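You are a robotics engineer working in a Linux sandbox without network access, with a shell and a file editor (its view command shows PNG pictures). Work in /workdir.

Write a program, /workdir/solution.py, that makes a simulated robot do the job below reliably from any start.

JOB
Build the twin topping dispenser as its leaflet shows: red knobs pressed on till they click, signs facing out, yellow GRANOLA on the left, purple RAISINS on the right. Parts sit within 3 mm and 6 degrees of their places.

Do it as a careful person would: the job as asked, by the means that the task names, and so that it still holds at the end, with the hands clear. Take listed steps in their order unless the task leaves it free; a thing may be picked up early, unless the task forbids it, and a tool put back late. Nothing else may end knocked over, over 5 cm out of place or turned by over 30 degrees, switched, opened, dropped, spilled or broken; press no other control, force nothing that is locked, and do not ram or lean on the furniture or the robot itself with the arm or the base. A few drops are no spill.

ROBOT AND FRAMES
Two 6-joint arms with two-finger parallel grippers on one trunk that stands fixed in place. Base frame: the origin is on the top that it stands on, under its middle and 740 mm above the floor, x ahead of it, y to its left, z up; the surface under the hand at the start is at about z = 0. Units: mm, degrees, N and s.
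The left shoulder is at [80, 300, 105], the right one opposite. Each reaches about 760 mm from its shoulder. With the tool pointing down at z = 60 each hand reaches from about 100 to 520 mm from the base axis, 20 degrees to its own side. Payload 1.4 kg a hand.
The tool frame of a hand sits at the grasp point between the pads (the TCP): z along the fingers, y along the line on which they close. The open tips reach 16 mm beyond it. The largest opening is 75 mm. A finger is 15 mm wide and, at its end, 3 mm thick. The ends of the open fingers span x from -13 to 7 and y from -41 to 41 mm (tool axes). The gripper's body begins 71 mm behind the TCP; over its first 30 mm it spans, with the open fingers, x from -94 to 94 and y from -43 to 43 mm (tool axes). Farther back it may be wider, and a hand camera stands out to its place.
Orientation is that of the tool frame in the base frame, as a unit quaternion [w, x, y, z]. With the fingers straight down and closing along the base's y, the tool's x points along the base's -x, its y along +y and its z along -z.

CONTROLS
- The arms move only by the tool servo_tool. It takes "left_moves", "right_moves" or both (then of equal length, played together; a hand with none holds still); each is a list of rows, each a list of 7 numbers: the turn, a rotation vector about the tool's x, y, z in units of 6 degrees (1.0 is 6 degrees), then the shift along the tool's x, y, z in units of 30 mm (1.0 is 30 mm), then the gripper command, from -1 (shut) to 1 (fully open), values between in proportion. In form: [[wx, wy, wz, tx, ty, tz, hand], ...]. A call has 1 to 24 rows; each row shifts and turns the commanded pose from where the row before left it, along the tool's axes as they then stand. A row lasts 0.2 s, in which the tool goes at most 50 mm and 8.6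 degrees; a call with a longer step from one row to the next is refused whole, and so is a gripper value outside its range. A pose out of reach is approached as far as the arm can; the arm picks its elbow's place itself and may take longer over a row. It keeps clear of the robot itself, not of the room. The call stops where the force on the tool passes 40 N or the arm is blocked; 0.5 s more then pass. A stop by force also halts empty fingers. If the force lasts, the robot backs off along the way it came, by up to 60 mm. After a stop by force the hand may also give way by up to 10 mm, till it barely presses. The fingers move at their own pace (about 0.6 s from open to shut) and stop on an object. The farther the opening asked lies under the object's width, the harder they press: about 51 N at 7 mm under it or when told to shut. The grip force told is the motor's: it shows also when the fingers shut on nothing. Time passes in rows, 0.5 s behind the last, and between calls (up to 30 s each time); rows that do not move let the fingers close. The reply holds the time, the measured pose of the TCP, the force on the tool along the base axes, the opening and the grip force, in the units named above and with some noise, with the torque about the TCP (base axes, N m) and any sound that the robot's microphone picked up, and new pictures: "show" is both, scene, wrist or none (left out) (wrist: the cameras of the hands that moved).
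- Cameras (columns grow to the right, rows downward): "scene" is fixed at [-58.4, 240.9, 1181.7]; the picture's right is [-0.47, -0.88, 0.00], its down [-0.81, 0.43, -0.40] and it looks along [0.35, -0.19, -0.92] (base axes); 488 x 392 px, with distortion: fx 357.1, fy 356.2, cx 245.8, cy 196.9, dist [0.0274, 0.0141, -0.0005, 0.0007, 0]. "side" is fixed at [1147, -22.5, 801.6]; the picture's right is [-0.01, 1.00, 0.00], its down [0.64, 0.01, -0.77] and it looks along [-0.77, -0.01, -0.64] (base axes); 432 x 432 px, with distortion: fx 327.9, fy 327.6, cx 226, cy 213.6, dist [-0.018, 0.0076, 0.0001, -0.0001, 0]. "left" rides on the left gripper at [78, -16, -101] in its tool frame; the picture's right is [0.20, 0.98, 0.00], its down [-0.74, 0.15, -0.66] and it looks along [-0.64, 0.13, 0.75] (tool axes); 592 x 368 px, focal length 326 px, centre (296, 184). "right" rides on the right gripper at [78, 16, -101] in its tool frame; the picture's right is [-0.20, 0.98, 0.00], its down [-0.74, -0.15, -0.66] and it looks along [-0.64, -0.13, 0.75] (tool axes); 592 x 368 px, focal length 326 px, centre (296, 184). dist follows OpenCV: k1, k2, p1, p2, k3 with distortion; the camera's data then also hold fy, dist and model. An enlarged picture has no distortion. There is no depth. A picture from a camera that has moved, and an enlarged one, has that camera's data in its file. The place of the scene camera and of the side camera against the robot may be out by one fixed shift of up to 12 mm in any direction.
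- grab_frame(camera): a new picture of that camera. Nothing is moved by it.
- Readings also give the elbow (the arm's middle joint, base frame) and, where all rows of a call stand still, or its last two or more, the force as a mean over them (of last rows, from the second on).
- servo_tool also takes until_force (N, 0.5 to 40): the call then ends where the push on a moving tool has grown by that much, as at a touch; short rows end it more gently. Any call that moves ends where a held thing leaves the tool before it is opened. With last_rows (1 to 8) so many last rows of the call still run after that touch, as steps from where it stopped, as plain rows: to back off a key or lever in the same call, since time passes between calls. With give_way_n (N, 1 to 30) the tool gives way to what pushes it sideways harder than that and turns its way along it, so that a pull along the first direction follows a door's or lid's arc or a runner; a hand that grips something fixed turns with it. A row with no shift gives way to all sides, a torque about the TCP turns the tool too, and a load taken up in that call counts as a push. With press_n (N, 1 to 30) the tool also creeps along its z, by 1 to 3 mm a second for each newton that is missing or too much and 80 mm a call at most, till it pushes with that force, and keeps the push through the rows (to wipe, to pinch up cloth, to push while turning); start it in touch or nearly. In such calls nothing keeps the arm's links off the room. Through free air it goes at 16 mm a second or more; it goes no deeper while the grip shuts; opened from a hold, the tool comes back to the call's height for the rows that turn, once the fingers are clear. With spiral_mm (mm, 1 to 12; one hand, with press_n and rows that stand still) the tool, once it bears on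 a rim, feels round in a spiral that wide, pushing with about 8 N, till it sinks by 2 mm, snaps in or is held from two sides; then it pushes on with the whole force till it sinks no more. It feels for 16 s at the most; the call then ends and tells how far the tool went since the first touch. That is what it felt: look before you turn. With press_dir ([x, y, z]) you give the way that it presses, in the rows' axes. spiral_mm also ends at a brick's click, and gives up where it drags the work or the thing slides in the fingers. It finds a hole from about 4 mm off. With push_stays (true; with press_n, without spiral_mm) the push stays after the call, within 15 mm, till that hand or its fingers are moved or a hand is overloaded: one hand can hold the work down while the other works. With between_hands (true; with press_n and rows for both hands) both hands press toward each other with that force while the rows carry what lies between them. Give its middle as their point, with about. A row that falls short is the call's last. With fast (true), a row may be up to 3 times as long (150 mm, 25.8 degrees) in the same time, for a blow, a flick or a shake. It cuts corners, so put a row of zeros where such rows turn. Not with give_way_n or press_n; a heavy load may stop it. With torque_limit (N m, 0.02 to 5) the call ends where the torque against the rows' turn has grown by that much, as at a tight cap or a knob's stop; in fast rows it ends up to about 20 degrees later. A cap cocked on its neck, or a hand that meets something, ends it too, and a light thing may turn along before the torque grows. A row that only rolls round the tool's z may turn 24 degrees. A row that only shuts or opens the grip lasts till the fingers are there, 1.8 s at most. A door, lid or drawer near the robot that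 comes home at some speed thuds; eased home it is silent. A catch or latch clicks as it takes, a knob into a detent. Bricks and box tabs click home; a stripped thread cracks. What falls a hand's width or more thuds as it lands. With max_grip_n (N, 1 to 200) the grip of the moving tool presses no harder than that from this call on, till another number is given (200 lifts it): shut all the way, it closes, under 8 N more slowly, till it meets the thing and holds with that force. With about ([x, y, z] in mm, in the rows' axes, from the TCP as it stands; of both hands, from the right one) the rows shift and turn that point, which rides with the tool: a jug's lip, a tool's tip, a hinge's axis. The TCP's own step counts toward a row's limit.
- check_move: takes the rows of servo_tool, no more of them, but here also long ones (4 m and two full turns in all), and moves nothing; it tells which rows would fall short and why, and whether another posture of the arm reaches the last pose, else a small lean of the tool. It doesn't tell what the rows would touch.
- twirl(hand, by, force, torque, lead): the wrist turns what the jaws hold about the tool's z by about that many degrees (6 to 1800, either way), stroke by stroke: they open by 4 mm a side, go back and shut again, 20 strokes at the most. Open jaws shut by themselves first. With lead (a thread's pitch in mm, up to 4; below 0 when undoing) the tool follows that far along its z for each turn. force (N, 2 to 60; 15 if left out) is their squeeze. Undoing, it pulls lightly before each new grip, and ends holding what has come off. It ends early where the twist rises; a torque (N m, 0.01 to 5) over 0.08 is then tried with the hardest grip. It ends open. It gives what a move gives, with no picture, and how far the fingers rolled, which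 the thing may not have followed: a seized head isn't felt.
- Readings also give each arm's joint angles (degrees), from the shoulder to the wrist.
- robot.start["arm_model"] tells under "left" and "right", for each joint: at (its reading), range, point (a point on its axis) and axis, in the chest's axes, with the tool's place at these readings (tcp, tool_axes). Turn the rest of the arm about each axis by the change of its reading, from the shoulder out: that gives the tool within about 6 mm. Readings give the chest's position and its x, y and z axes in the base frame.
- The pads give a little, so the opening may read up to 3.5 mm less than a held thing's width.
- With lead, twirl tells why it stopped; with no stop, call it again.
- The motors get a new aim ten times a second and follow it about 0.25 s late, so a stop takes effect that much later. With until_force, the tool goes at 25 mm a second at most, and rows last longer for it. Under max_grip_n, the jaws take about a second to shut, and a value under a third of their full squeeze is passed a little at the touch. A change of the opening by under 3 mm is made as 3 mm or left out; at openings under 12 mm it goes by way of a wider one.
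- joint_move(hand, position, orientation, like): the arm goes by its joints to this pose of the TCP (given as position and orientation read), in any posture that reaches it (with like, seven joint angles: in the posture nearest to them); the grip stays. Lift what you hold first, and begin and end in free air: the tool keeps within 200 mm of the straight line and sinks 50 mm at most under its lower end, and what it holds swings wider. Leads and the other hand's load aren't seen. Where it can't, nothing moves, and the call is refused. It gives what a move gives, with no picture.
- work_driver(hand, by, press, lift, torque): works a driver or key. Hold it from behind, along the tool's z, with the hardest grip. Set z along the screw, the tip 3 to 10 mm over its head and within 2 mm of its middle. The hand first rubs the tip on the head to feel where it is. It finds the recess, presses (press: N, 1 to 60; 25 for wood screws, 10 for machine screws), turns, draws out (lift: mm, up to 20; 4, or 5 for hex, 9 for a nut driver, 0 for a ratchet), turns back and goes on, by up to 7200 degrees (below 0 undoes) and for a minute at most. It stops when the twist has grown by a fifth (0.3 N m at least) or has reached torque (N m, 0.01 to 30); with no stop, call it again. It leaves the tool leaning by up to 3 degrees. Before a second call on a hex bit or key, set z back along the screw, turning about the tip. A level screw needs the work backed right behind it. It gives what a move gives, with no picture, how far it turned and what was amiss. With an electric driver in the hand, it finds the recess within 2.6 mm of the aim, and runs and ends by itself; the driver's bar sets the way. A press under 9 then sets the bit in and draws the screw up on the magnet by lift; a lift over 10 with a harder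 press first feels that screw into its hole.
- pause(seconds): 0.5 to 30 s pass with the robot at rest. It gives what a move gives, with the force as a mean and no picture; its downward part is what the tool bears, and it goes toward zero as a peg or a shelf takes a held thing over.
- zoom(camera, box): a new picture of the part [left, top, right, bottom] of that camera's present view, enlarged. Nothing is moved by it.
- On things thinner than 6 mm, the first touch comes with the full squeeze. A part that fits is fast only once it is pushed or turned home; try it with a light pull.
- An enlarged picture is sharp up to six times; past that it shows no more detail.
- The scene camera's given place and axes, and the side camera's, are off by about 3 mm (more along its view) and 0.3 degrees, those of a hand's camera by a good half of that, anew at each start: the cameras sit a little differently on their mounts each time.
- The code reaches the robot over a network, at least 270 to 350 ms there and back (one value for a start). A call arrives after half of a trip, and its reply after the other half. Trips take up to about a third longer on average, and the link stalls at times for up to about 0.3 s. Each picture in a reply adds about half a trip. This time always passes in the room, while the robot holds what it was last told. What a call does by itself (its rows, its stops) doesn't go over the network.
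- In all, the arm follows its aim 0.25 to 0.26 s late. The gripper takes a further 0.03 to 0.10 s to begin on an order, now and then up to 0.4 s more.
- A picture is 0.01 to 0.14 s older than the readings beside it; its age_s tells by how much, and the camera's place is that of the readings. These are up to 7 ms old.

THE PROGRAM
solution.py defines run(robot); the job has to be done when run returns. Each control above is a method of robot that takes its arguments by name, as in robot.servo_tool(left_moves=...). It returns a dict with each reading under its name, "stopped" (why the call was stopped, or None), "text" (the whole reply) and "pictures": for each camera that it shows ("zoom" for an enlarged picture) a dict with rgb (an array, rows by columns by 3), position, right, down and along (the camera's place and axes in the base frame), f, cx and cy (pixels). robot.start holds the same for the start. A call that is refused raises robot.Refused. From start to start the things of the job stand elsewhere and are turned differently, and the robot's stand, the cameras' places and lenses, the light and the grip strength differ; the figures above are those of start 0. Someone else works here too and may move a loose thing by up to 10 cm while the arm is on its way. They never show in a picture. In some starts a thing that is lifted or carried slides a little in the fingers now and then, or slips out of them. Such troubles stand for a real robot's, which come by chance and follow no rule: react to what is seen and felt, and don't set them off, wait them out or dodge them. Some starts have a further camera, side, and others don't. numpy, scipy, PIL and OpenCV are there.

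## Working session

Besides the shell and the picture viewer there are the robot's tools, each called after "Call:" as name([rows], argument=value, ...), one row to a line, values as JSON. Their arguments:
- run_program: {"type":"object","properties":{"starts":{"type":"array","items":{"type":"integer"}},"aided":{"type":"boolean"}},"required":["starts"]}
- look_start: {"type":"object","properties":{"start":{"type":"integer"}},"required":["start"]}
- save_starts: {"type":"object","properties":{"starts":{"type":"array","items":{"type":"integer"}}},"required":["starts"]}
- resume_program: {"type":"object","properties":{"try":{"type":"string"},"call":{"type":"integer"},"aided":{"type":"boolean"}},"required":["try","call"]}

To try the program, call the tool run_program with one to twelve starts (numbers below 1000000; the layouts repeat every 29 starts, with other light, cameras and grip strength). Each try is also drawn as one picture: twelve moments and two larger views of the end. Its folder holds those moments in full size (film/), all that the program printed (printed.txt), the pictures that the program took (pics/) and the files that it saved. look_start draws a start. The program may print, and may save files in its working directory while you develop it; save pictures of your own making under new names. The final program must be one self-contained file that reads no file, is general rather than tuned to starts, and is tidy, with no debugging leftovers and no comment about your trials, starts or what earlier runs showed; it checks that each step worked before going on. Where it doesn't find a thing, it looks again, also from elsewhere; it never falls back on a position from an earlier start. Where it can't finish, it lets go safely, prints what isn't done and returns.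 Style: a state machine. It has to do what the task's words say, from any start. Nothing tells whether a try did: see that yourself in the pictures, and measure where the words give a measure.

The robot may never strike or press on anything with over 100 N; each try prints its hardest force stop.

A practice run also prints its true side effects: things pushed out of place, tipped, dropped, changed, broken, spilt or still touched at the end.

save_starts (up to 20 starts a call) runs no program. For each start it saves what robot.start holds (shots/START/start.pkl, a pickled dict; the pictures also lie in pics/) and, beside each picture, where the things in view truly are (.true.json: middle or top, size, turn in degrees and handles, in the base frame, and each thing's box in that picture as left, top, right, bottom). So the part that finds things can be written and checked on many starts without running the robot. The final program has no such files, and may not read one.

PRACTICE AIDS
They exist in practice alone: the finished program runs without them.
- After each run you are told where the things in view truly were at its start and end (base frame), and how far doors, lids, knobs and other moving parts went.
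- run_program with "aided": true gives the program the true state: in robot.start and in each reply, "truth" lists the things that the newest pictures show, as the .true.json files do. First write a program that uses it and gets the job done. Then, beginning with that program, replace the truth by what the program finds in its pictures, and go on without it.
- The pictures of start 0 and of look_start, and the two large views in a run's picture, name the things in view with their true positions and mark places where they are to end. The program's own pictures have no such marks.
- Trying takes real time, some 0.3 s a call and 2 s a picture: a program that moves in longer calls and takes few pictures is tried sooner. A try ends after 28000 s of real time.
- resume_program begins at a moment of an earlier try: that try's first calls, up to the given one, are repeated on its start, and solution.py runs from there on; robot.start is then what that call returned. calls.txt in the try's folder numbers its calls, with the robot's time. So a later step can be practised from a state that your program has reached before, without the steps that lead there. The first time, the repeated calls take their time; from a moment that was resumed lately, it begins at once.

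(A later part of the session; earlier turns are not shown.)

```bash
cd /workdir && cat src/f_rig.py src/g_kinds.py
```

```text
# ---------------------------------------------------------------- talking to the robot

TRAVEL, CREEP = 38.0, 9.0
TRIM_LIMIT = np.array([2, 2.5, 2.5, 6, 5, 5])


class Setback(Exception):
    """A step didn't work out; the text says why."""


def resample(corners, count):
    """Points at even steps of the index along a chain of corners."""
    corners = np.asarray(corners, float)
    return np.column_stack([np.interp(count, np.arange(len(corners)), column) for column in corners.T])


def paced(arm, corners, pace):
    """Joint readings, one for each row, that follow the corners at up to pace mm a row and ease in and out."""
    index = np.linspace(0, len(corners) - 1, 24 * len(corners) - 23)
    q = resample(corners, index)
    T = arm.reading_at(q)
    way = np.linalg.norm(np.diff(T[:, :3, 3], axis=0), axis=1)
    angle = np.degrees(np.linalg.norm(np.diff(T[:, :3, :3], axis=0), axis=(1, 2))) / np.sqrt(2)
    effort = np.max([way, 5.0 * angle, 4.0 * np.abs(np.diff(q, axis=0)).max(1)], axis=0) / pace
    effort = np.cumsum(np.r_[0, effort + 1e-6])
    for count in itertools.count(1):
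        steps = np.minimum(np.minimum(np.arange(count) + 1, count - np.arange(count)) / 2.5, 1)
        if steps.sum() >= effort[-1]:
            return resample(corners, np.interp(np.cumsum(steps) / steps.sum() * effort[-1], effort, index))


def split_long_steps(starts, poses):
    """Each arm's poses, with more put in where a step is longer than a row may be, and the index of each."""
    index, filled = [], {arm: [] for arm in poses}
    for k in range(len(next(iter(poses.values())))):
        steps = {arm: (p[k - 1] if k else starts[arm], p[k]) for arm, p in poses.items()}
        count = int(max(np.max(np.divide(apart(*step), (48, 8.3))) for step in steps.values())) + 1
        index += [k] * count
        for arm, step in steps.items():
            filled[arm] += [blend(*step, (n + 1) / count) for n in range(count)]
    return filled, index


def rows_through(arm, poses, opening):
    steps = [twist(inv(a) @ b) for a, b in itertools.pairwise([arm.aim, *poses])]
    return [[*(s[:3] / 6).tolist(), *(s[3:] / 30).tolist(), 2 * float(opening) / WIDEST - 1] for s in steps]


class Rig:
    """Both arms and all cameras."""

    def __init__(self, robot):
        self.robot, self.belief = robot, Belief()
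        shapes = finger_shape(), guarded_shape()
        self.arms = {name: Arm(name, self.belief, robot.start, *shapes) for name in SIDE}
        self.cameras = {name: arm.camera for name, arm in self.arms.items()}
        self.lenses = {name: (p["f"], np.array([p["cx"], p["cy"]]), np.array(p["rgb"].shape[1::-1]))
                       for name, p in robot.start["pictures"].items()}
        self.snaps = 0
        self.fixed = [name for name in self.lenses if name not in SIDE]
        for name in self.fixed:
            self.cameras[name] = Node(camera_pose(robot.start["pictures"][name]))
            self.belief.doubt(self.cameras[name], (0.3, 0.3, 0.3, 8, 8, 9))

    def call(self, control, **arguments):
        try:
            reply = getattr(self.robot, control)(**arguments)
        except self.robot.Refused as refusal:
            raise Setback(f"{control} was refused: {refusal}")
        self.snaps += bool(re.search(r"heard.*(snap|click)", reply["text"]))
        for name, arm in self.arms.items():
            if name + "_position" in reply:
                arm.read(reply)
        return reply

    def play(self, paths, pushing=False):
        """Send each arm through its joint readings, one a row. Under a push the command lies far from the hand, so it
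        is kept when a row falls a little short."""
        count = max(len(path) for path in paths.values())
        paths = {arm: np.asarray(path)[np.minimum(np.arange(count), len(path) - 1)] for arm, path in paths.items()}
        poses, index = split_long_steps({arm: arm.aim for arm in paths}, {arm: arm.commands(q) for arm, q in paths.items()})
        for first in range(0, len(index), 24):
            part = slice(first, first + 24)
            moves = {arm.name + "_moves": rows_through(arm, poses[arm][part], arm.opening) for arm in paths}
            reply = self.call("servo_tool", **moves)
            short = "out of reach" in reply["text"]
            for arm, q in paths.items():
                arm.adrift |= short
                arm.aim, arm.goal = poses[arm][part][-1], q[index[part][-1]]
                arm.trail = [*arm.trail, *q[index[part]]][-60:]
            if reply["stopped"] or short and not pushing:
                for arm in self.arms.values() if reply["stopped"] else paths:
                    arm.rest()
                    arm.jolted, arm.adrift = arm.jolted or arm in paths, True
                raise Setback(f"the move stopped: {reply['stopped'] or 'out of reach'}")

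    def allows(self, arm, postures, opening):
        """Whether the robot would let the arm go through these postures without meeting its own body. If it bars
        the way there from early on, that tells nothing against them."""
        way = resample([arm.goal, lifted(arm.goal, VIA_POSTURES[0], 1), lifted(postures[0], VIA_POSTURES[0], 1), postures[0]],
                       np.linspace(0, 3, 25 - len(postures))[1:])
        rows = rows_through(arm, arm.reading_at(np.vstack([way, postures])), opening)
        text = self.call("check_move", **{arm.name + "_moves": rows})["text"]
        short = re.search(r"fall short: row ([\d, ]+).*body", text)
        barred = {int(row) for row in short[1].split(",")} if short else set()
        return max(barred, default=0) <= len(way) or barred >= {*range(2 * len(way) // 3, len(way) + 1)}

    def move(self, routes, pace=TRAVEL, slack=15.0):
        """Take each arm from where it is through the corners of its route, to within slack mm."""
        self.play({arm: paced(arm, [arm.goal, *route], pace) for arm, route in routes.items()})
        for arm in routes:
            if arm.lag() > slack + 40 * arm.adrift:
                arm.jolted = arm.adrift = True
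                raise Setback(f"the {arm.name} arm is held back")
            if pace == TRAVEL:
                arm.catch_up()

    def line(self, arm, T, pace=CREEP, slack=15.0):
        """Take the hand straight to a pose."""
        start = arm.frames(arm.goal)[6]
        way, angle = apart(start, T)
        q = arm.solve(np.array([blend(start, T, s) for s in np.linspace(0, 1, int(way / 10 + angle / 3) + 2)[1:]]))
        if leeway(q).min() < -1:
            raise Setback(f"the {arm.name} arm doesn't reach")
        self.move({arm: q}, pace, slack)

    def settle(self, arm, within, tries=3):
        """Trim the command till the hand is within so many mm of its goal."""
        for _ in range(tries):
            if arm.stray() < within:
                break
            arm.trim = np.clip(arm.trim + 0.55 * (arm.goal - arm.q), -TRIM_LIMIT, TRIM_LIMIT)
            self.play({arm: [arm.goal]})

    def bear(self, push, force, sways=()):
        """Bring a push to a force and sway it, and tell whether the robot lets the command go that far."""
        arm, goals = push.arm, push.goals(force, [np.zeros(3), *sways])
        path = np.vstack([paced(arm, [arm.goal, goals[0]], CREEP), goals[1:]])
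        rows = rows_through(arm, arm.trimmed(path[-24:]), arm.opening)
        if "fall short: row" in self.call("check_move", **{arm.name + "_moves": rows})["text"]:
            return False
        self.play({arm: path}, pushing=True)
        return True

    def relax(self, push):
        """Take a push back, unless the robot has done that itself at a stop."""
        arm = push.arm
        if not arm.jolted:
            with contextlib.suppress(Setback):
                self.play({arm: paced(arm, [arm.goal, push.rest], 2 * CREEP)}, pushing=True)
        arm.trail, arm.jolted = push.trail, False

    def grip(self, arm, opening):
        arm.opening = float(np.clip(opening, 0, WIDEST))
        self.play({arm: [arm.goal]})

    def blockers(self, camera):
        """Balls of the robot that stand in a camera's way; its own fingers are modelled as shapes."""
        return np.vstack([FURNITURE] + [arm.balls(arm.q, arm.gap) for arm in self.arms.values() if arm.name != camera])

    def pixels(self, camera, points):
        f, centre, _ = self.lenses[camera]
        c = apply(inv(self.cameras[camera].pose), points)
        return centre + f * c[..., :2] / np.maximum(c[..., 2:], 1.0)

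    def sees(self, camera, points):
        """The share of the points that lie in a camera's picture and clear of the robot."""
        pixels, eye = self.pixels(camera, points), self.cameras[camera].pose[:3, 3]
        inside = np.all((pixels > 0) & (pixels < self.lenses[camera][2]), axis=1)
        return float((inside & ~shadowed(eye, points, self.blockers(camera))).mean())

    def picture(self, camera, box=None):
        if box is None:
            picture = self.call("grab_frame", camera=camera)["pictures"][camera]
        else:
            picture = self.call("zoom", camera=camera, box=[int(b) for b in box])["pictures"]["zoom"]
        if camera in self.arms:
            self.arms[camera].read_picture(picture)
        return picture

    def view(self, camera, points=None):
        """A view of all that a hand's camera sees, or one enlarged on the points; None if they are out of sight."""
        box = None
        if points is not None:
            size = self.lenses[camera][2]
            pixels = np.clip(self.pixels(camera, points), 0, size)
            if np.ptp(pixels, axis=0).min() < 6:
                return None
            span = size * np.clip(((np.ptp(pixels, axis=0) + 8) / size).max(), 1 / 6, 0.98)
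            corner = np.clip((pixels.min(0) + pixels.max(0) - span) / 2, 0, size - span)
            box = (*corner, *(corner + span))
        return View(self.picture(camera, box), self.cameras[camera], self.blockers(camera))

    def panorama(self, camera, points, detail):
        """One view, with detail pixels to the mm, pieced together from enlargements that cover the points."""
        f, centre, size = self.lenses[camera]
        scale = max(detail * self.cameras[camera].pose[2, 3] / f, 1.1)
        pixels = self.pixels(camera, points)
        pixels = pixels[np.all((pixels > 0) & (pixels < size), axis=1)]
        low, high, span = pixels.min(0), pixels.max(0), size / scale
        counts = np.ceil((high - low) / (0.94 * span)).astype(int)
        rgb = np.zeros((*(scale * (high - low)).astype(int)[::-1], 3), np.uint8)
        filled = np.zeros(rgb.shape[:2], bool)
        for tile in sorted(itertools.product(*map(range, counts)), key=lambda tile: norm(tile - (counts - 1) / 2)):
            middle = low + (np.array(tile) + 0.5) * (high - low) / counts
            if np.all(np.abs(pixels - middle) < span / 2, axis=1).any():
                corner = np.clip(middle - span / 2, 0, size - span)
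                part = self.picture(camera, (*corner, *(corner + span)))
                k = scale * f / part["f"]
                offset = scale * (centre - low) - 0.5 - k * (np.array([part["cx"], part["cy"]]) - 0.5)
                piece = cv2.warpAffine(part["rgb"], np.c_[k * np.eye(2), offset], rgb.shape[1::-1], None, cv2.INTER_LINEAR)
                own = cv2.erode(np.uint8(piece.any(2)), np.ones((5, 5))) > 0
                both = own & filled
                gain = np.median((rgb[both] + 1.0) / (piece[both] + 1.0), axis=0) if both.sum() > 200 else 1.0
                rgb[own], filled = np.clip(piece[own] * gain, 0, 255), filled | own
        rgb[~filled] = np.median(rgb[filled][::9], axis=0)
        cx, cy = scale * (centre - low)
        return View({"rgb": rgb, "f": scale * f, "cx": cx, "cy": cy}, self.cameras[camera], self.blockers(camera))


# ---------------------------------------------------------------- how each kind of part is held and put in

PAD = np.array([-2.0, 0.0, 8.0])


def pinch(point, axis, width, cost=0.0, depth=PAD[2]):
    """Holds (tool pose in the part, width, cost) that close along an axis on a point, from all around that axis."""
    axis = unit(axis)
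    first = unit(cross(axis, X if abs(axis[2]) > 0.9 else Z))
    frame = axes_pose(point, first, axis, cross(first, axis))
    return [(frame @ flip @ lean @ shift(-PAD[0], 0, -depth), width, cost) for flip in turns(Z, 2) for lean in turns(Y, 40)]


def pushes(point, lowest, cost):
    """Holds in which the fingertips, a little apart, stand before a point to push it along y."""
    finger = FINGER_BALLS + (0, NARROWEST / 2, 0, 0)
    holds = []
    for lean, side, roll in itertools.product(range(0, 61, 15), range(-60, 61, 20), turns(Z, 8)):
        tool = turn(X, 180 + lean) @ turn(Y, side) @ roll
        x, y, z, r = carry(tool, np.vstack([finger, finger * (1, -1, 1, 1)])).T
        rise = lowest - (z - r).min()
        first = np.argmax(np.where(z + rise - r < 2 * point[2] - lowest, y + r, -np.inf))
        holds.append((moved(tool, (point[0] - x[first], point[1] - 1 - y[first] - r[first], rise)), 0.0, cost))
    return holds


def shallow(point, axis, width, face, cost):
    """Holds that close along an axis on a flat thing and reach almost through to its far face, at point."""
    holds = []
    for tool, _, _ in pinch(point, axis, width):
        tips = carry(tool, FINGER_BALLS * (1, 0, 1, 1))
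        first = tips[np.argmin(tips[:, :3] @ face - tips[:, 3])]
        holds += [(moved(tool, point + first[3] * face - first[:3]), width, cost)] * int(tool[:3, 2] @ face < -0.75)
    return holds


def downward(heights, drops=(0,), forward=0):
    """Ways straight down, one for each height at which the part may be let go, there so far toward the front."""
    return [[*((0, 0, h) for h in heights), (0, -forward, drop)] for drop in drops]


SIGNS, BASES = ("granola", "raisins"), ("housing", "hopper")
HALF_TURN = turn(Z, 180)
LOOKALIKES = {"stand": [HALF_TURN], "pan": [HALF_TURN], "housing": [turn(Z, 90)], "wheel": [HALF_TURN],
              "hopper": list(turns(Z, 4)[1:])}
UPSIDE_DOWN = {"housing": [hinged((0, 0, 20), axis, 180) for axis in (X, unit(X + Y))]}

PLAY = {"pan": (2.2, 7, 4), "chute": (1.5, 1.5, 5), "housing": (2, 2, 4), "wheel": (1.8, 1.4, 4), "knob": (1.3, 4, 1.3),
        "hopper": (2, 2, 4), "granola": (1.3, 2, 4), "raisins": (1.3, 2, 4), "cover": (2.4, 2.4, 4)}
THRUST = np.array([0, 1, -0.55])
FALLS = {"pan": [(182.9, 0)], "chute": [(180, 0), (76.2, 0)], "housing": [(180, 0), (90, 0), (0, 90)], "wheel": [(-58, 0)],
         "knob": [(61, 0), (180, 0)], "hopper": [(180, 0), (-90, 0), (0, 90), (0, -90), (96, 0)],
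         "granola": [(90, 0), (-90, 0)], "raisins": [(90, 0), (-90, 0)], "cover": [(151, 0), (180, 0)]}
SPINS = {"chute": Z, "knob": Z, "wheel": Y}
WEIGHTS = {"hopper": 1.3, "granola": 0.1, "raisins": 0.1}
CLARITY = {"hopper": 0.64, "leaflet": 0.8}
LEANS = {"pan": hinged((0, 52, 0), X, -1.8), **dict.fromkeys(SIGNS, hinged((0, 2, 0), X, 4))}
MISFITS = {"pan": [shift(0, -4, 0), shift(0, -9, 0), shift(0, 3, 0) @ hinged((0, -52, 0), X, 4.4),
                   shift(3.5, 0, 0) @ hinged((-37, 0, 0), Y, -4.3), shift(-3.5, 0, 0) @ hinged((37, 0, 0), Y, 4.3)],
           "wheel": [shift(0, 0, 4), shift(0, 0, 9), turn(Y, 20), turn(Y, 40)],
           **dict.fromkeys(SIGNS, [shift(0, 0, 12), shift(0, 0, 25)])}


class Kind:
    """Each way lists offsets from the seat: those where the part is lined up, one just inside the base part,
    and the one where it is let go."""

    def __init__(self, name, shape, symmetry=None, holds=(), seat=None, base=None, ways=()):
        self.name, self.shape, self.seat, self.base = name, shape, seat, base
        self.symmetry = np.eye(4)[None] if symmetry is None else symmetry
        self.looks = [np.eye(4)] + LOOKALIKES.get(name, [])
        self.misfits = [np.eye(4)] + MISFITS.get(name, [shift(0, 0, 4), shift(0, 0, 9)])
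        self.weight, self.lean, self.clarity = WEIGHTS.get(name, 0.5), LEANS.get(name, np.eye(4)), CLARITY.get(name, 1)
        self.ways = np.array(ways, float)
        rests = [turn(X, a) @ turn(Y, b) for a, b in [(0, 0), *FALLS.get(name, [])]]
        self.rests = [moved(R, -Z * apply(R, shape.hull)[:, 2].min()) for R in rests]
        self.perches = self.rests[:2 if name == "knob" else 1]
        self.delivered = moved(self.rests[0], 4 * Z * (name in SIGNS))
        twins = {min(map(tuple, (self.symmetry @ hold[0] + 1e-4).round(1).reshape(-1, 16))): hold for hold in holds}
        self.holds = list(twins.values())
        self.play, self.spin = np.array(PLAY.get(name, (1, 1, 1))), SPINS.get(name, np.zeros(3))
        self.pushes = [] if name != "pan" else pushes((0, shape.lower[1], 14), 8, 0) \
            + [h for x in (-28, 28) for h in pushes((x, -54.4, 14), 8, 4)]
        self.lead = shape.skin[shape.skin[:, 2] < 26]

    def period(self, rest):
        """The turn on the table after which the thing looks the same again."""
        return 360 / np.isclose((rest @ self.symmetry @ inv(rest))[:, 2, 2], 1).sum()

    def twin(self, pose, like):
        """Of the poses that look the same as this one, the one nearest to like."""
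        twins = pose @ self.symmetry
        best = twins[np.argmax((twins[:, :3, :3] * like[:3, :3]).sum((1, 2)))]
        return best @ turn(self.spin * rotvec(inv(best) @ like))


def make_kinds():
    """A chute is left at the front of its hole, where its rim has to bear the housing with the knob's weight."""
    quarters = turns(Z, 4)[:, :3, :3]
    pan = pinch((0, -65.5, 16), X, 27.2, 0, 10) + pinch((0, 53.2, 13), Y, 2.4, 1, 10) \
        + [h for x in (-38.8, 38.8) for y in (0, -37) for h in pinch((x, y, 14), X, 2.4, 1 - y / 37, 10)] \
        + [h for x in (-24, 24) for h in pinch((x, -53.2, 13), Y, 2.4, 2, 10)]
    housing = pinch((0, 0, 28), X, 58) + pinch((0, 0, 22), Y, 58, 1) + pinch((27.5, 0, 33), X, 3, 4) \
        + [h for x in (-15, 15) for h in pinch((x, 27.5, 34), Y, 3, 6, 10)]
    wheel = pinch((0, 0, 17), X, 24.6) + pinch((9.25, 0, 16), Y, 44, 2, 10) + pinch((0, -41, 0), X, 10, 1.5)
    hopper = [h for R in quarters for y in (-27, 0, 27) for h in pinch(R @ (46.75, y, 94), R @ X, 2.5, abs(y) / 15)]
    sign = pinch((0, 0, 33), Y, 4, 0.5, 11) + pinch((0, 0, 32), X, 50, 0, 11) \
        + [h for side in (1, -1) for h in shallow(np.array([0, -1.4 * side, 29]), X, 50, side * Y, 3)]
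    cover = [h for a in range(0, 90, 18) for h in pinch((0, 0, 23), turn(Z, a)[:3, 0], 23.4, 0, 9)]
    along_wall = [[(0, -11, 42), (0, -0.2, 29), (0, -0.2, 20.5), (0, 0.6, drop)] for drop in (14, 17, 20)]
    signs = [Kind(name, sign_shape(tint), None, sign, shift(0, -50.7, 195), "hopper", along_wall)
             for name, tint in zip(SIGNS, ("yellow", "purple"))]
    under_shelf = [[(x, y, z), (0, short, z), (0, short, 10), (0, short, drop), (0, end, drop)]
                   for x, y in ((0, -87), (-120, -25), (120, -25)) for z in (18, 40)
                   for short, end, drop in ((-8, 1.5, 0.7), (-20, -17, 1.5))]
    kinds = [
        Kind("stand", stand_shape()), Kind("rack", rack_shape(), turns(Z, 2)), Kind("leaflet", leaflet_shape()),
        Kind("pan", pan_shape(), None, pan, shift(0, -18.7, 9.8), None, under_shelf),
        Kind("chute", chute_shape(), turns(Z, 24), pinch((0, 0, 33), X, 57) + pinch((0, 0, 17), X, 43.4, 2), shift(0, 0, 57.4), None,
             downward((62, 31, 23), (0, 8, 12, 16), 0.9)),
        Kind("housing", housing_shape(), turns(Z, 2), housing, shift(0, 0, 95.4), None, downward((32, 16, 6), (0, 3))),
        Kind("wheel", wheel_shape(), turns(Y, 6), wheel, shift(0, 0, 127.6), "housing", downward((44, 19.5, 7), (0, 3))),
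        Kind("knob", knob_shape(), turns(Z, 24), pinch((0, 0, 22), X, 40.8) + pinch((0, 0, 22), X, 40.8, 5, 12),
             shift(0, -38.5, 127.6) @ ALONG_Y, "wheel", [[(0, -y, 0) for y in (32, 18, 9, 4)]]),
        Kind("hopper", hopper_shape(), None, hopper, shift(0, 0, 127.6), "housing", downward((34, 11.5, 2))),
        *signs,
        Kind("cover", cover_shape(), turns(Z, 4), cover, shift(0, 0, 226.6), "hopper", downward((24, 10, 3), (0, 2)))]
    return {kind.name: kind for kind in kinds}


STOCK = {"leaflet": 1, "stand": 1, "pan": 2, "wheel": 2, "knob": 2, "granola": 1, "raisins": 1, "rack": 1, "housing": 2,
         "cover": 2, "chute": 2, "hopper": 2}
STEPS = (("pan", "pan"), ("chute", "chute"), ("housing", "housing"), ("wheel", "wheel"), ("knob", "knob"),
         ("hopper", "hopper"), SIGNS, ("cover", "cover"))


class Thing(Node):
    """A thing that lies on the table, rides in a hand, or sits at a station of the stand."""

    def __init__(self, kind, pose):
        super().__init__(pose, shape=kind.shape)
        self.kind, self.station, self.relays, self.looks, self.votes = kind, None, 0, kind.looks, 0
        self.handled = self.fell = self.tumbled = self.unread = self.proven = self.passed = self.stuck = self.fast = False

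    def lie_at(self, pose):
        self.ride_on(None, pose)
        self.tumbled, self.unread = pose[2, 2] < 0.9, self.kind.name in SIGNS
        self.looks, self.votes = self.kind.looks + UPSIDE_DOWN.get(self.kind.name, []) * self.fell, 0

    def ride_on(self, parent, pose):
        self.parent = parent
        self.pose = pose

    @property
    def carried(self):
        return self.parent is not None and not isinstance(self.parent, Thing)

    @property
    def middle(self):
        return apply(self.pose, self.shape.middle)
```

```bash
cd /workdir && cat src/i_sight.py
```

```text
# ---------------------------------------------------------------- finding things and keeping track of them

TABLE_LOW, TABLE_HIGH = np.array([-60.0, -840.0]), np.array([760.0, 840.0])
ON_TABLE = (0.05, 0.05, 2.5, 2.0, 2.0, 0.05)
SHIFTED = (0.05, 0.05, 7, 7, 7, 0.05)
IN_HAND = (1.2, 2.0, 1.2, 1.0, 0.5, 1.0)
SLID = (1.5, 14, 1.5, 4, 0.5, 5)
SEATED = (0.7, 0.7, 1.5, 1.0, 1.0, 1.0)
ASKEW = (4, 4, 4, 2, 2, 6)
PROPPED = (9, 9, 7, 7, 7, 9)
PINNED = (0.05, 0.05, 0.05, 0.3, 0.3, 0.3)
LEDGES = (10, 85)
FOUND, PRESENT, BEARING, PROOF = 0.72, 0.17, 0.23, 0.4
CONVINCING = {"stand": 0.26, "pan": 0.26, "rack": 0.3, "hopper": 0.2, "leaflet": 0.2}


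class Match(typing.NamedTuple):
    """How well a thing fits the pictures in a pose, and how much speaks for that pose in all."""

    worth: float
    weight: float
    pose: np.ndarray


class Lost(Setback):
    def __init__(self, thing):
        super().__init__(f"the {thing.kind.name} isn't where it was")
        self.thing = thing


def table_points(step):
    """Points of the table that an arm can reach."""
    points = np.mgrid[TABLE_LOW[0]:TABLE_HIGH[0]:step, TABLE_LOW[1]:TABLE_HIGH[1]:step, 0:1].reshape(3, -1).T
    return points[np.hypot(points[:, 0] - 60, np.abs(points[:, 1]) - 300) < 730]


class Search:
    """Slides a shape's edges and colour over the table as one view shows it, block by block and level by level."""

    LEVEL, BLOCK, RIM = 15.0, 420.0, 270.0

    def __init__(self, view, cell, area=None):
        self.view, self.cell, self.layers, self.maps = view, cell, {}, {}
        self.area = table_points(40)[view.shows(table_points(40))] if area is None else area
        self.low = TABLE_LOW - self.RIM
        self.grid = np.moveaxis(np.mgrid[tuple(slice(a, b, cell) for a, b in zip(self.low, TABLE_HIGH + 2 * self.RIM))], 0, -1)

    def layer(self, level, channel):
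        """Edges of one direction, or one tint, as they would lie at the height of a level."""
        if level not in self.maps:
            pixels, depth = self.view.project(np.dstack([self.grid, np.full(self.grid.shape[:2], level * self.LEVEL)]))
            pixels = np.where(depth[..., None] > 20, pixels, -9).clip(-9, 9999).round().astype(np.int16)
            blocked = cv2.remap(self.view.sight, pixels, None, cv2.INTER_NEAREST) < depth
            self.maps[level] = np.where(blocked[..., None], np.int16(-9), pixels)
        if (level, channel) not in self.layers:
            if isinstance(channel, str):
                colours = cv2.remap(cv2.blur(self.view.rgb, (3, 3)), self.maps[level], None, cv2.INTER_NEAREST)
                layer = 100 * self.view.likeness(colours, channel) * (self.maps[level][..., 0] >= 0)
            else:
                image = self.view.edge_maps(3 if self.cell < 4 else 5)[channel]
                layer = cv2.remap(image.view(np.uint8), self.maps[level], None, cv2.INTER_NEAREST).view(np.int8)
            self.layers[level, channel] = layer.astype(np.int8)
        return self.layers[level, channel]

    def tally(self, points, channels, count):
        """The mean over the points of their layers, for each shift of them within a block."""
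        eye = self.view.camera.pose[:3, 3]
        levels = np.round(points[:, 2] / self.LEVEL).astype(int)
        slid = eye + (points - eye) * ((eye[2] - levels * self.LEVEL) / (eye[2] - points[:, 2]))[:, None]
        cells = np.round((slid[:, :2] - self.low) / self.cell).astype(int) - count // 2
        total = np.zeros((count, count), np.int16)
        for (i, j), level, channel in zip(cells.clip(0, np.array(self.grid.shape[:2]) - count).tolist(), levels.tolist(), channels):
            total += self.layer(level, channel)[i:i + count, j:j + count]
        return total / np.float32(100 * len(points))

    def candidates(self, kind, rests):
        """Likely poses, the best first. The leaflet is taken to face the robot."""
        shape, view, found, large = kind.shape, self.view, [], kind.name == "leaflet"
        size = min(self.BLOCK, 0.4 * view.camera.pose[2, 3])
        count = int(size / self.cell) + 2
        middles = np.unique((self.area[:, :2] - TABLE_LOW) // size, axis=0)
        for (x, y), rest in itertools.product(TABLE_LOW + (middles + 0.5) * size, rests):
            period = kind.period(rest)
            yaws = np.linspace(0, period, int(np.radians(period) * shape.radius / (2.0 * self.cell)) + 1, endpoint=False)
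            best, best_yaw = np.full((count, count), -1, np.float32), np.zeros((count, count))
            for yaw in yaws if period > 20 else [0]:
                node = Node(flat(x, y, yaw) @ rest, shape=shape)
                if large and node.pose[0, 1] < 0.5:
                    continue
                index = facing_edges(view, node, shape.radius * view.f / (9 * norm(view.camera.pose[:3, 3] - (x, y, 0))))
                eye = apply(inv(node.pose), view.camera.pose[:3, 3])
                index = index[~shape.hides(eye, shape.points[index] + 0.3 * shape.out[index])]
                if len(index) < 8:
                    continue
                points, _, normal, _ = edge_geometry(view, node, index[np.argsort(shape.rank[index])[:90]])
                inside, around = (self.tally(p, [shape.tint] * len(p), count)
                                  for p in (apply(node.pose, shape.inner[:40 if large else 14]), view.surroundings(node)))
                variety = min(0.4 + 4 * np.linalg.eigvalsh(normal.T @ normal / len(normal))[0], 1)
                score = variety * self.tally(points, direction_bins(normal).tolist(), count) + 0.35 * (inside - around)
                best_yaw[score > best] = yaw
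                best = np.maximum(best, score)
            peaks = (best == ndimage.maximum_filter(best, int(shape.radius / self.cell / 2) + 3)) & (best > 0.15)
            found += [(best[i, j], flat(x + (i - count // 2) * self.cell, y + (j - count // 2) * self.cell, best_yaw[i, j]) @ rest)
                      for i, j in np.argwhere(peaks)]
        return sorted(found, key=lambda pair: -pair[0])


class Sight:
    """Fits the things on the bench to what the cameras show."""

    def __init__(self, bench):
        self.bench, self.rig, self.belief = bench, bench.rig, bench.rig.belief
        self.views, self.overview, self.phantoms = [], None, []

    def hiders(self, but=None):
        return [t for t in self.bench.things if t is not but] + [f for arm in self.rig.arms.values() for f in arm.fingers]

    def middles(self):
        return np.array([t.middle for t in self.bench.things])

    def missing(self):
        return [name for name, count in STOCK.items() if len(self.bench.all(name)) < count]

    def trial(self, views, kind, pose, spread, about, but=None):
        """Fit a thing of that kind near a pose, with the cameras as they are."""
        belief, node = Belief(), Node(pose, shape=kind.shape)
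        belief.doubt(node, spread, about=about)
        fit = Fit(belief, views, [node], self.hiders(but))
        for view in views if spread is PROPPED else views[:1]:
            fit.align(view, [node])
        return node, fit.refine()

    def dropped(self, kind):
        return any(t.kind is kind and t.handled for t in self.bench.lost)

    def find(self, view):
        """Add what the view shows of the missing things. Those that were handled may have fallen over, or onto others."""
        searches = {cell: Search(view, cell) for cell in (3.0, 6.0)}
        for name in self.missing():
            kind = self.bench.kinds[name]
            search = searches[6.0 if kind.shape.radius > 120 else 3.0]
            if name == "rack":
                signs = [t for t in self.bench.things if t.kind.name in SIGNS and t.parent is None]
                poses = [(0.5, sign.pose @ shift(0, y, -4)) for sign in signs for y in (-26, 26)]
            else:
                poses = search.candidates(kind, kind.rests if self.dropped(kind) else [kind.delivered])
            rated = [self.rate([view], kind, *pair) for pair in [p for p in poses[:80] if self.plausible(view, kind, p[1])][:8]]
            for worth, _, pose in sorted(rated, key=lambda match: -match.worth):
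                if worth * self.disfavour(pose) > FOUND * kind.clarity ** 0.5 and name in self.missing() and self.plausible(view, kind, pose):
                    self.add(kind, pose)
            if self.dropped(kind) and self.bench.all("stand"):
                rated = [match for match in self.propped([view], kind, self.ledges(search, kind))
                         if match.worth * self.disfavour(match.pose) > CONVINCING.get(name, 0.42)]
                if rated:
                    self.add(kind, max(rated, key=lambda match: match.weight * self.disfavour(match.pose)).pose)

    def ledges(self, search, kind):
        """The seats of a part, and its likely poses above the table."""
        rests = [moved(rest, height * Z) for rest in kind.rests for height in LEDGES]
        return [self.bench.seat(kind, station) for station in range(2)] + [pose for _, pose in search.candidates(kind, rests)[:80]]

    def distinct(self, kind, pose, but):
        """Whether a pose is another than that of a known thing of this kind."""
        middle = apply(pose, kind.shape.middle)
        return all(norm(t.middle - middle) > 0.7 * kind.shape.radius for t in self.bench.all(kind.name) if t is not but)

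    def borne(self, kind, pose, but, within):
        """Whether a part about touches another thing, without lying in it or in the table."""
        others, balls = [t for t in self.bench.things if t is not but], carry(pose, skin_balls(kind.shape))
        theirs = np.vstack([carry(t.pose, skin_balls(t.shape)) for t in others])
        gap = min(thing_gaps(balls, others).min(), thing_gaps(theirs, [Thing(kind, pose)]).min())
        return -within < min(gap, balls[:, 2].min()) and gap < within + 3 and self.distinct(kind, pose, but)

    def propped(self, views, kind, poses, but=None):
        """Free fits to the first of these poses in which something bears the part. One view tells little of its height."""
        poses = itertools.islice((pose for pose in poses if self.borne(kind, pose, but, 10)), 14)
        rated = [self.rate(views, kind, 0, pose, but, PROPPED) for pose in poses]
        return [match for match in rated if self.borne(kind, match.pose, but, 4 if len(views) > 1 else 10)]

    def disfavour(self, pose):
        """Less is expected of a spot for each find there that came to nothing."""
        return 0.8 ** sum(norm(pose[:2, 3] - spot) < 30 for spot in self.phantoms)

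    def convinces(self, thing, fit):
        """Edges and colour have to agree, but glare may wash out the colour of a thing whose edges leave no doubt."""
        if thing.kind.name not in ("rack", *SIGNS) and fit.evidence(thing) > 32 and fit.support[thing] > PROOF:
            return True
        least = CONVINCING.get(thing.kind.name, 0.42) * self.disfavour(thing.pose)
        return self.rate(self.views[:1], thing.kind, 0, thing.pose, thing).worth > least

    def reconsider(self, thing, views):
        """A thing that fell may lie on another side than it seemed from afar, or on another thing."""
        kind, search = thing.kind, Search(views[0], 3.0, thing.middle + 50 * COMPASS)
        lying, raised = ([pose for pose in poses if norm((apply(pose, kind.shape.middle) - thing.middle)[:2]) < 60
                          and self.distinct(kind, pose, thing)]
                         for poses in ([pose for _, pose in search.candidates(kind, kind.rests)], self.ledges(search, kind)))
        best = max((self.rate(views, kind, 0, pose, thing) for pose in (thing.pose, *lying[:10])),
                   key=lambda match: match.weight * (1.15 if match.pose[2, 2] > 0.999 else 1))
        rated = [best, *self.propped(views, kind, [thing.pose, best.pose, *raised], thing)]
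        thing.lie_at(max(rated, key=lambda match: match.weight * (1.2 if match is best else 1)).pose)
        thing.fell = False
        self.unsettle(thing)

    def add(self, kind, pose):
        """Put a thing on the bench; a lost one of its kind comes back with all that rides on it."""
        lost = [t for t in self.bench.lost if t.kind is kind]
        thing = max(lost, key=lambda t: t.handled) if lost else Thing(kind, pose)
        if lost:
            self.bench.lost.remove(thing)
            thing.fell = thing.handled
            if kind.name in ("stand", *SIGNS):
                pose = min(pose, pose @ HALF_TURN, key=lambda T: apart(T, thing.pose)[1])
            if kind.name in SIGNS and pose[2, 2] < 0.9:
                pose = min(pose, pose @ hinged(kind.shape.middle, Y, 180), key=lambda T: apart(T, thing.pose)[0])
        thing.lie_at(pose)
        thing.proven = False
        self.bench.things.append(thing)
        self.unsettle(thing)

    def forget(self, thing):
        if thing in self.bench.things:
            self.bench.things.remove(thing)
            self.bench.lost.append(thing)
            if not thing.proven and not any(t.parent is thing for t in self.bench.things):
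                self.phantoms.append(thing.pose[:2, 3])
        thing.station = None

    def rate(self, views, kind, score, pose, but=None, spread=None):
        """The best match, in edges and colour, of a thing of that kind near a pose."""
        rated, slide = [], max(3, kind.shape.radius / 25)
        for look in kind.looks:
            node, fit = self.trial(views, kind, pose @ look, spread or (0.05, 0.05, 3, slide, slide, 0.05), shift(pose[:3, 3]), but)
            support = fit.support[node] * min(fit.seen[node] / max(20, 0.4 * kind.shape.radius), 1)
            tint = 0.3 + 0.7 * ramp(views[0].tint_of(node, self.hiders(but)), 0.1, 0.6 if kind.shape.tint in (*HUES, "paper") else 0.3)
            rated.append(Match((score + support) * tint, fit.evidence(node) * tint, node.pose))
        return max(rated, key=lambda match: match.worth)

    def plausible(self, view, kind, pose):
        """A part is within reach and has table around it, and nothing lies within another thing."""
        if kind.holds and np.hypot(pose[0, 3] - 60, abs(pose[1, 3]) - 300) > 700:
            return False
        if kind.holds and view.share(view.surroundings(Node(pose, shape=kind.shape)), "grey", []) < 0.35:
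            return False
        balls, middle = carry(pose, skin_balls(kind.shape)), apply(pose, kind.shape.middle)
        others = [t for t in self.bench.things if not {kind.name, t.kind.name} <= {"rack", *SIGNS} and t.parent not in self.bench.lost]
        inside = [np.all(np.abs(apply(inv(t.pose), middle) - t.shape.middle) < (t.shape.upper - t.shape.lower) / 2)
                  for t in others if t.kind.name not in ("stand", "pan")]
        return not any(inside) and thing_gaps(balls, others).min() > -0.5 and ball_gaps(balls, self.rig.blockers(None)).min() > -25

    def fit(self, views):
        fit = Fit(self.belief, views, self.bench.things, self.hiders())
        for view in views:
            fit.align(view, self.bench.things)
        return fit.refine((10, 5, 3))

    def audit(self, views, thing):
        """Add the views' evidence for each way round that a loose thing might be to what earlier ones gave,
        and turn it if another way leads."""
        looks = thing.looks
        if len(looks) == 1 or thing.station is not None or any(t.parent is thing for t in self.bench.things):
            return
        spread = PINNED if thing.kind.holds else ON_TABLE
        trials = [self.trial(views, thing.kind, thing.pose @ look, spread, shift(thing.middle), thing) for look in looks]
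        votes = thing.votes + np.array([fit.evidence(node) for node, fit in trials])
        best = votes.argmax() if votes.max() > votes[0] + 6 else 0
        thing.votes, thing.looks = np.roll(votes, -best), list(inv(looks[best]) @ np.roll(looks, -best, 0))
        if best:
            thing.pose, thing.tumbled = trials[best][0].pose, thing.tumbled or looks[best][2, 2] < 0
            self.unsettle(thing)

    def lettering(self, camera, sign):
        """Which face of a sign a camera has before it (-1 front, 1 back), and how many times streakier than its plain
        top its middle is. That is None if the face doesn't show well."""
        line = unit(apply(inv(sign.pose), self.rig.cameras[camera].pose[:3, 3]) - sign.shape.middle)
        face = np.sign(line[1])
        points = apply(sign.pose, np.array([(x, 2.2 * face, z) for z in range(14, 32) for x in np.arange(-18, 18, 0.25)]))
        view = self.rig.view(camera, apply(sign.pose, 1.5 * sign.shape.hull - 0.5 * sign.shape.middle))
        if view is None or abs(line[1]) < 0.4 or view.shows(points).mean() < 0.9 \
                or obscured(view.camera.pose[:3, 3], points[::6], self.hiders(sign)).mean() > 0.1:
            return face, None
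        pixels = np.float32(view.project(points)[0]).reshape(18, -1, 2)
        rows = cv2.remap(view.levels(), pixels, None, cv2.INTER_LINEAR, borderMode=cv2.BORDER_REPLICATE).mean(2)
        streaks = (ndimage.gaussian_filter1d(rows, 1.5) - ndimage.gaussian_filter1d(rows, 7)).std(1)
        return face, np.sort(streaks[:8])[-3] / (np.median(streaks[11:]) + 0.5)

    def doubts(self, thing):
        """The frame in which a thing may have moved, by how much it usually has, and by how much at worst."""
        if thing.parent is None:
            return shift(thing.pose[:3, 3]), ON_TABLE, SHIFTED
        if thing.carried:
            return thing.parent.pose @ shift(PAD), IN_HAND, SLID
        return shift(thing.middle), SEATED, ASKEW

    def unsettle(self, thing):
        about, usual, _ = self.doubts(thing)
        self.belief.doubt(thing, usual, about=about)

    def follow_stand(self, fit):
        """A push may have slid the stand. Gives the fit, or a new one with the stand where it is found nearby."""
        for stand in self.bench.all("stand"):
            if fit.lacks(stand, 60, 0.33):
                fit.undo()
                trials = [self.trial(fit.views[k:] + fit.views[:k], stand.kind, stand.pose, SHIFTED, shift(stand.pose[:3, 3]), stand)
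                          for k in range(len(fit.views))]
                node, trial = max(trials, key=lambda pair: pair[1].support[pair[0]])
                if trial.support[node] > fit.support[stand] + 0.12:
                    stand.pose = node.pose
                    self.unsettle(stand)
                return self.fit(fit.views)
        return fit

    def study(self, views, suspect=None):
        """Fit all things to the views. Gives the fit and, if the suspect rather seems to have been shifted, the
        change that this takes."""
        fit, change = self.follow_stand(self.fit(views)), None
        if suspect is not None:
            about, _, worst = self.doubts(suspect)
            floor, best = -np.inf, 1.1 * fit.evidence(suspect) + 1.5
            guesses = [suspect.pose @ misfit for misfit in suspect.kind.misfits[:None if isinstance(suspect.parent, Thing) else 1]]
            if suspect.station is not None:
                seat = suspect.kind.twin(self.bench.seat(suspect.kind, suspect.station), suspect.pose)
                floor, guesses = seat[2, 3] - 2, guesses + [seat]
            for guess in guesses:
                node, trial = self.trial(views, suspect.kind, guess, worst, about, suspect)
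                if trial.evidence(node) > best and node.pose[2, 3] > floor:
                    way, angle = apart(node.pose, suspect.pose)
                    best, change = trial.evidence(node), inv(suspect.pose) @ node.pose if way > 1.5 or angle > 2 else None
        return fit, change

    def far_views(self, thing, arm):
        """Enlarged views of a thing from the two cameras, besides the arm's own, that see it best."""
        points = apply(thing.pose, thing.shape.skin)
        frame = np.vstack([points, thing.middle + 48 * np.vstack([np.eye(3), -np.eye(3)])])
        shares = {c: self.rig.sees(c, points) for c in self.rig.cameras if c != arm.name}
        return list(filter(None, [self.rig.view(c, frame) for c in sorted(shares, key=lambda c: -shares[c])[:2] if shares[c] > 0.3]))

    def look(self, thing, arm, afar=False):
        """Look at a thing with an arm's camera and, if wanted or needed, with the others that see it."""
        for each in self.bench.things:
            about, usual, _ = self.doubts(each)
            self.belief.doubt(each, np.multiply(usual, 0.2 if usual is IN_HAND else 0.04), 1.0, about)
        views = self.views = [self.rig.view(arm.name)]
        if not afar:
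            fit, change = self.study(views, thing)
            if change is None and fit.evidence(thing) > 7:
                return self.conclude(fit, thing)
            fit.undo()
        views += self.far_views(thing, arm)
        fit, change = self.study(views, thing)
        if change is not None:
            fit.undo()
            thing.local = thing.local @ change
            self.unsettle(thing)
            fit = self.fit(views)
        if thing.carried and len(views) > 1 and self.cross_check(views[1:], thing):
            fit = self.fit(views)
        return self.conclude(fit, thing)

    def cross_check(self, views, load):
        """One edge of a thin part is easily taken for the next, and its own hand's camera hardly tells how far off
        the work is. Shift the hand if the views from the side ask for that, and tell whether they did."""
        (here, tied), (there, free) = (self.trial(views, load.kind, load.pose, spread, shift(load.middle), load)
                                       for spread in (PINNED, np.multiply(PINNED, 10)))
        if free.evidence(there) < 1.15 * tied.evidence(here) + 3:
            return False
        hand = load.parent
        hand.pose = moved(hand.pose, apply(there.pose, load.shape.middle) - load.middle)
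        self.belief.doubt(hand, WOBBLE, 1.0)
        self.unsettle(load)
        return True

    def conclude(self, fit, thing):
        """The thing and the stand have to be there. Other things that don't show where they should are to be proven anew."""
        for each, least in ((thing, 15), *((stand, 60) for stand in self.bench.all("stand"))):
            if fit.lacks(each, least, PRESENT * each.kind.clarity):
                fit.undo()
                raise Lost(each)
        for each in fit.things:
            bears = each.station is not None and each.kind.name in BASES
            floor = BEARING if bears else PRESENT * (each.parent is None and each.kind.clarity == 1)
            each.proven &= each is thing or not fit.lacks(each, 60 + 140 * bears, floor)
        self.accept(fit)
        self.audit(fit.views, thing)
        return fit

    def accept(self, fit):
        """Take a fit to close views for good. It proves the things that it shows clearly."""
        fit.accept()
        for thing in fit.things:
            thing.proven |= fit.seen[thing] > 25 and fit.support[thing] > PROOF * thing.kind.clarity and not thing.fell

    def chart(self):
        self.bench.chart.update(self.overview, self.bench.things)
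```

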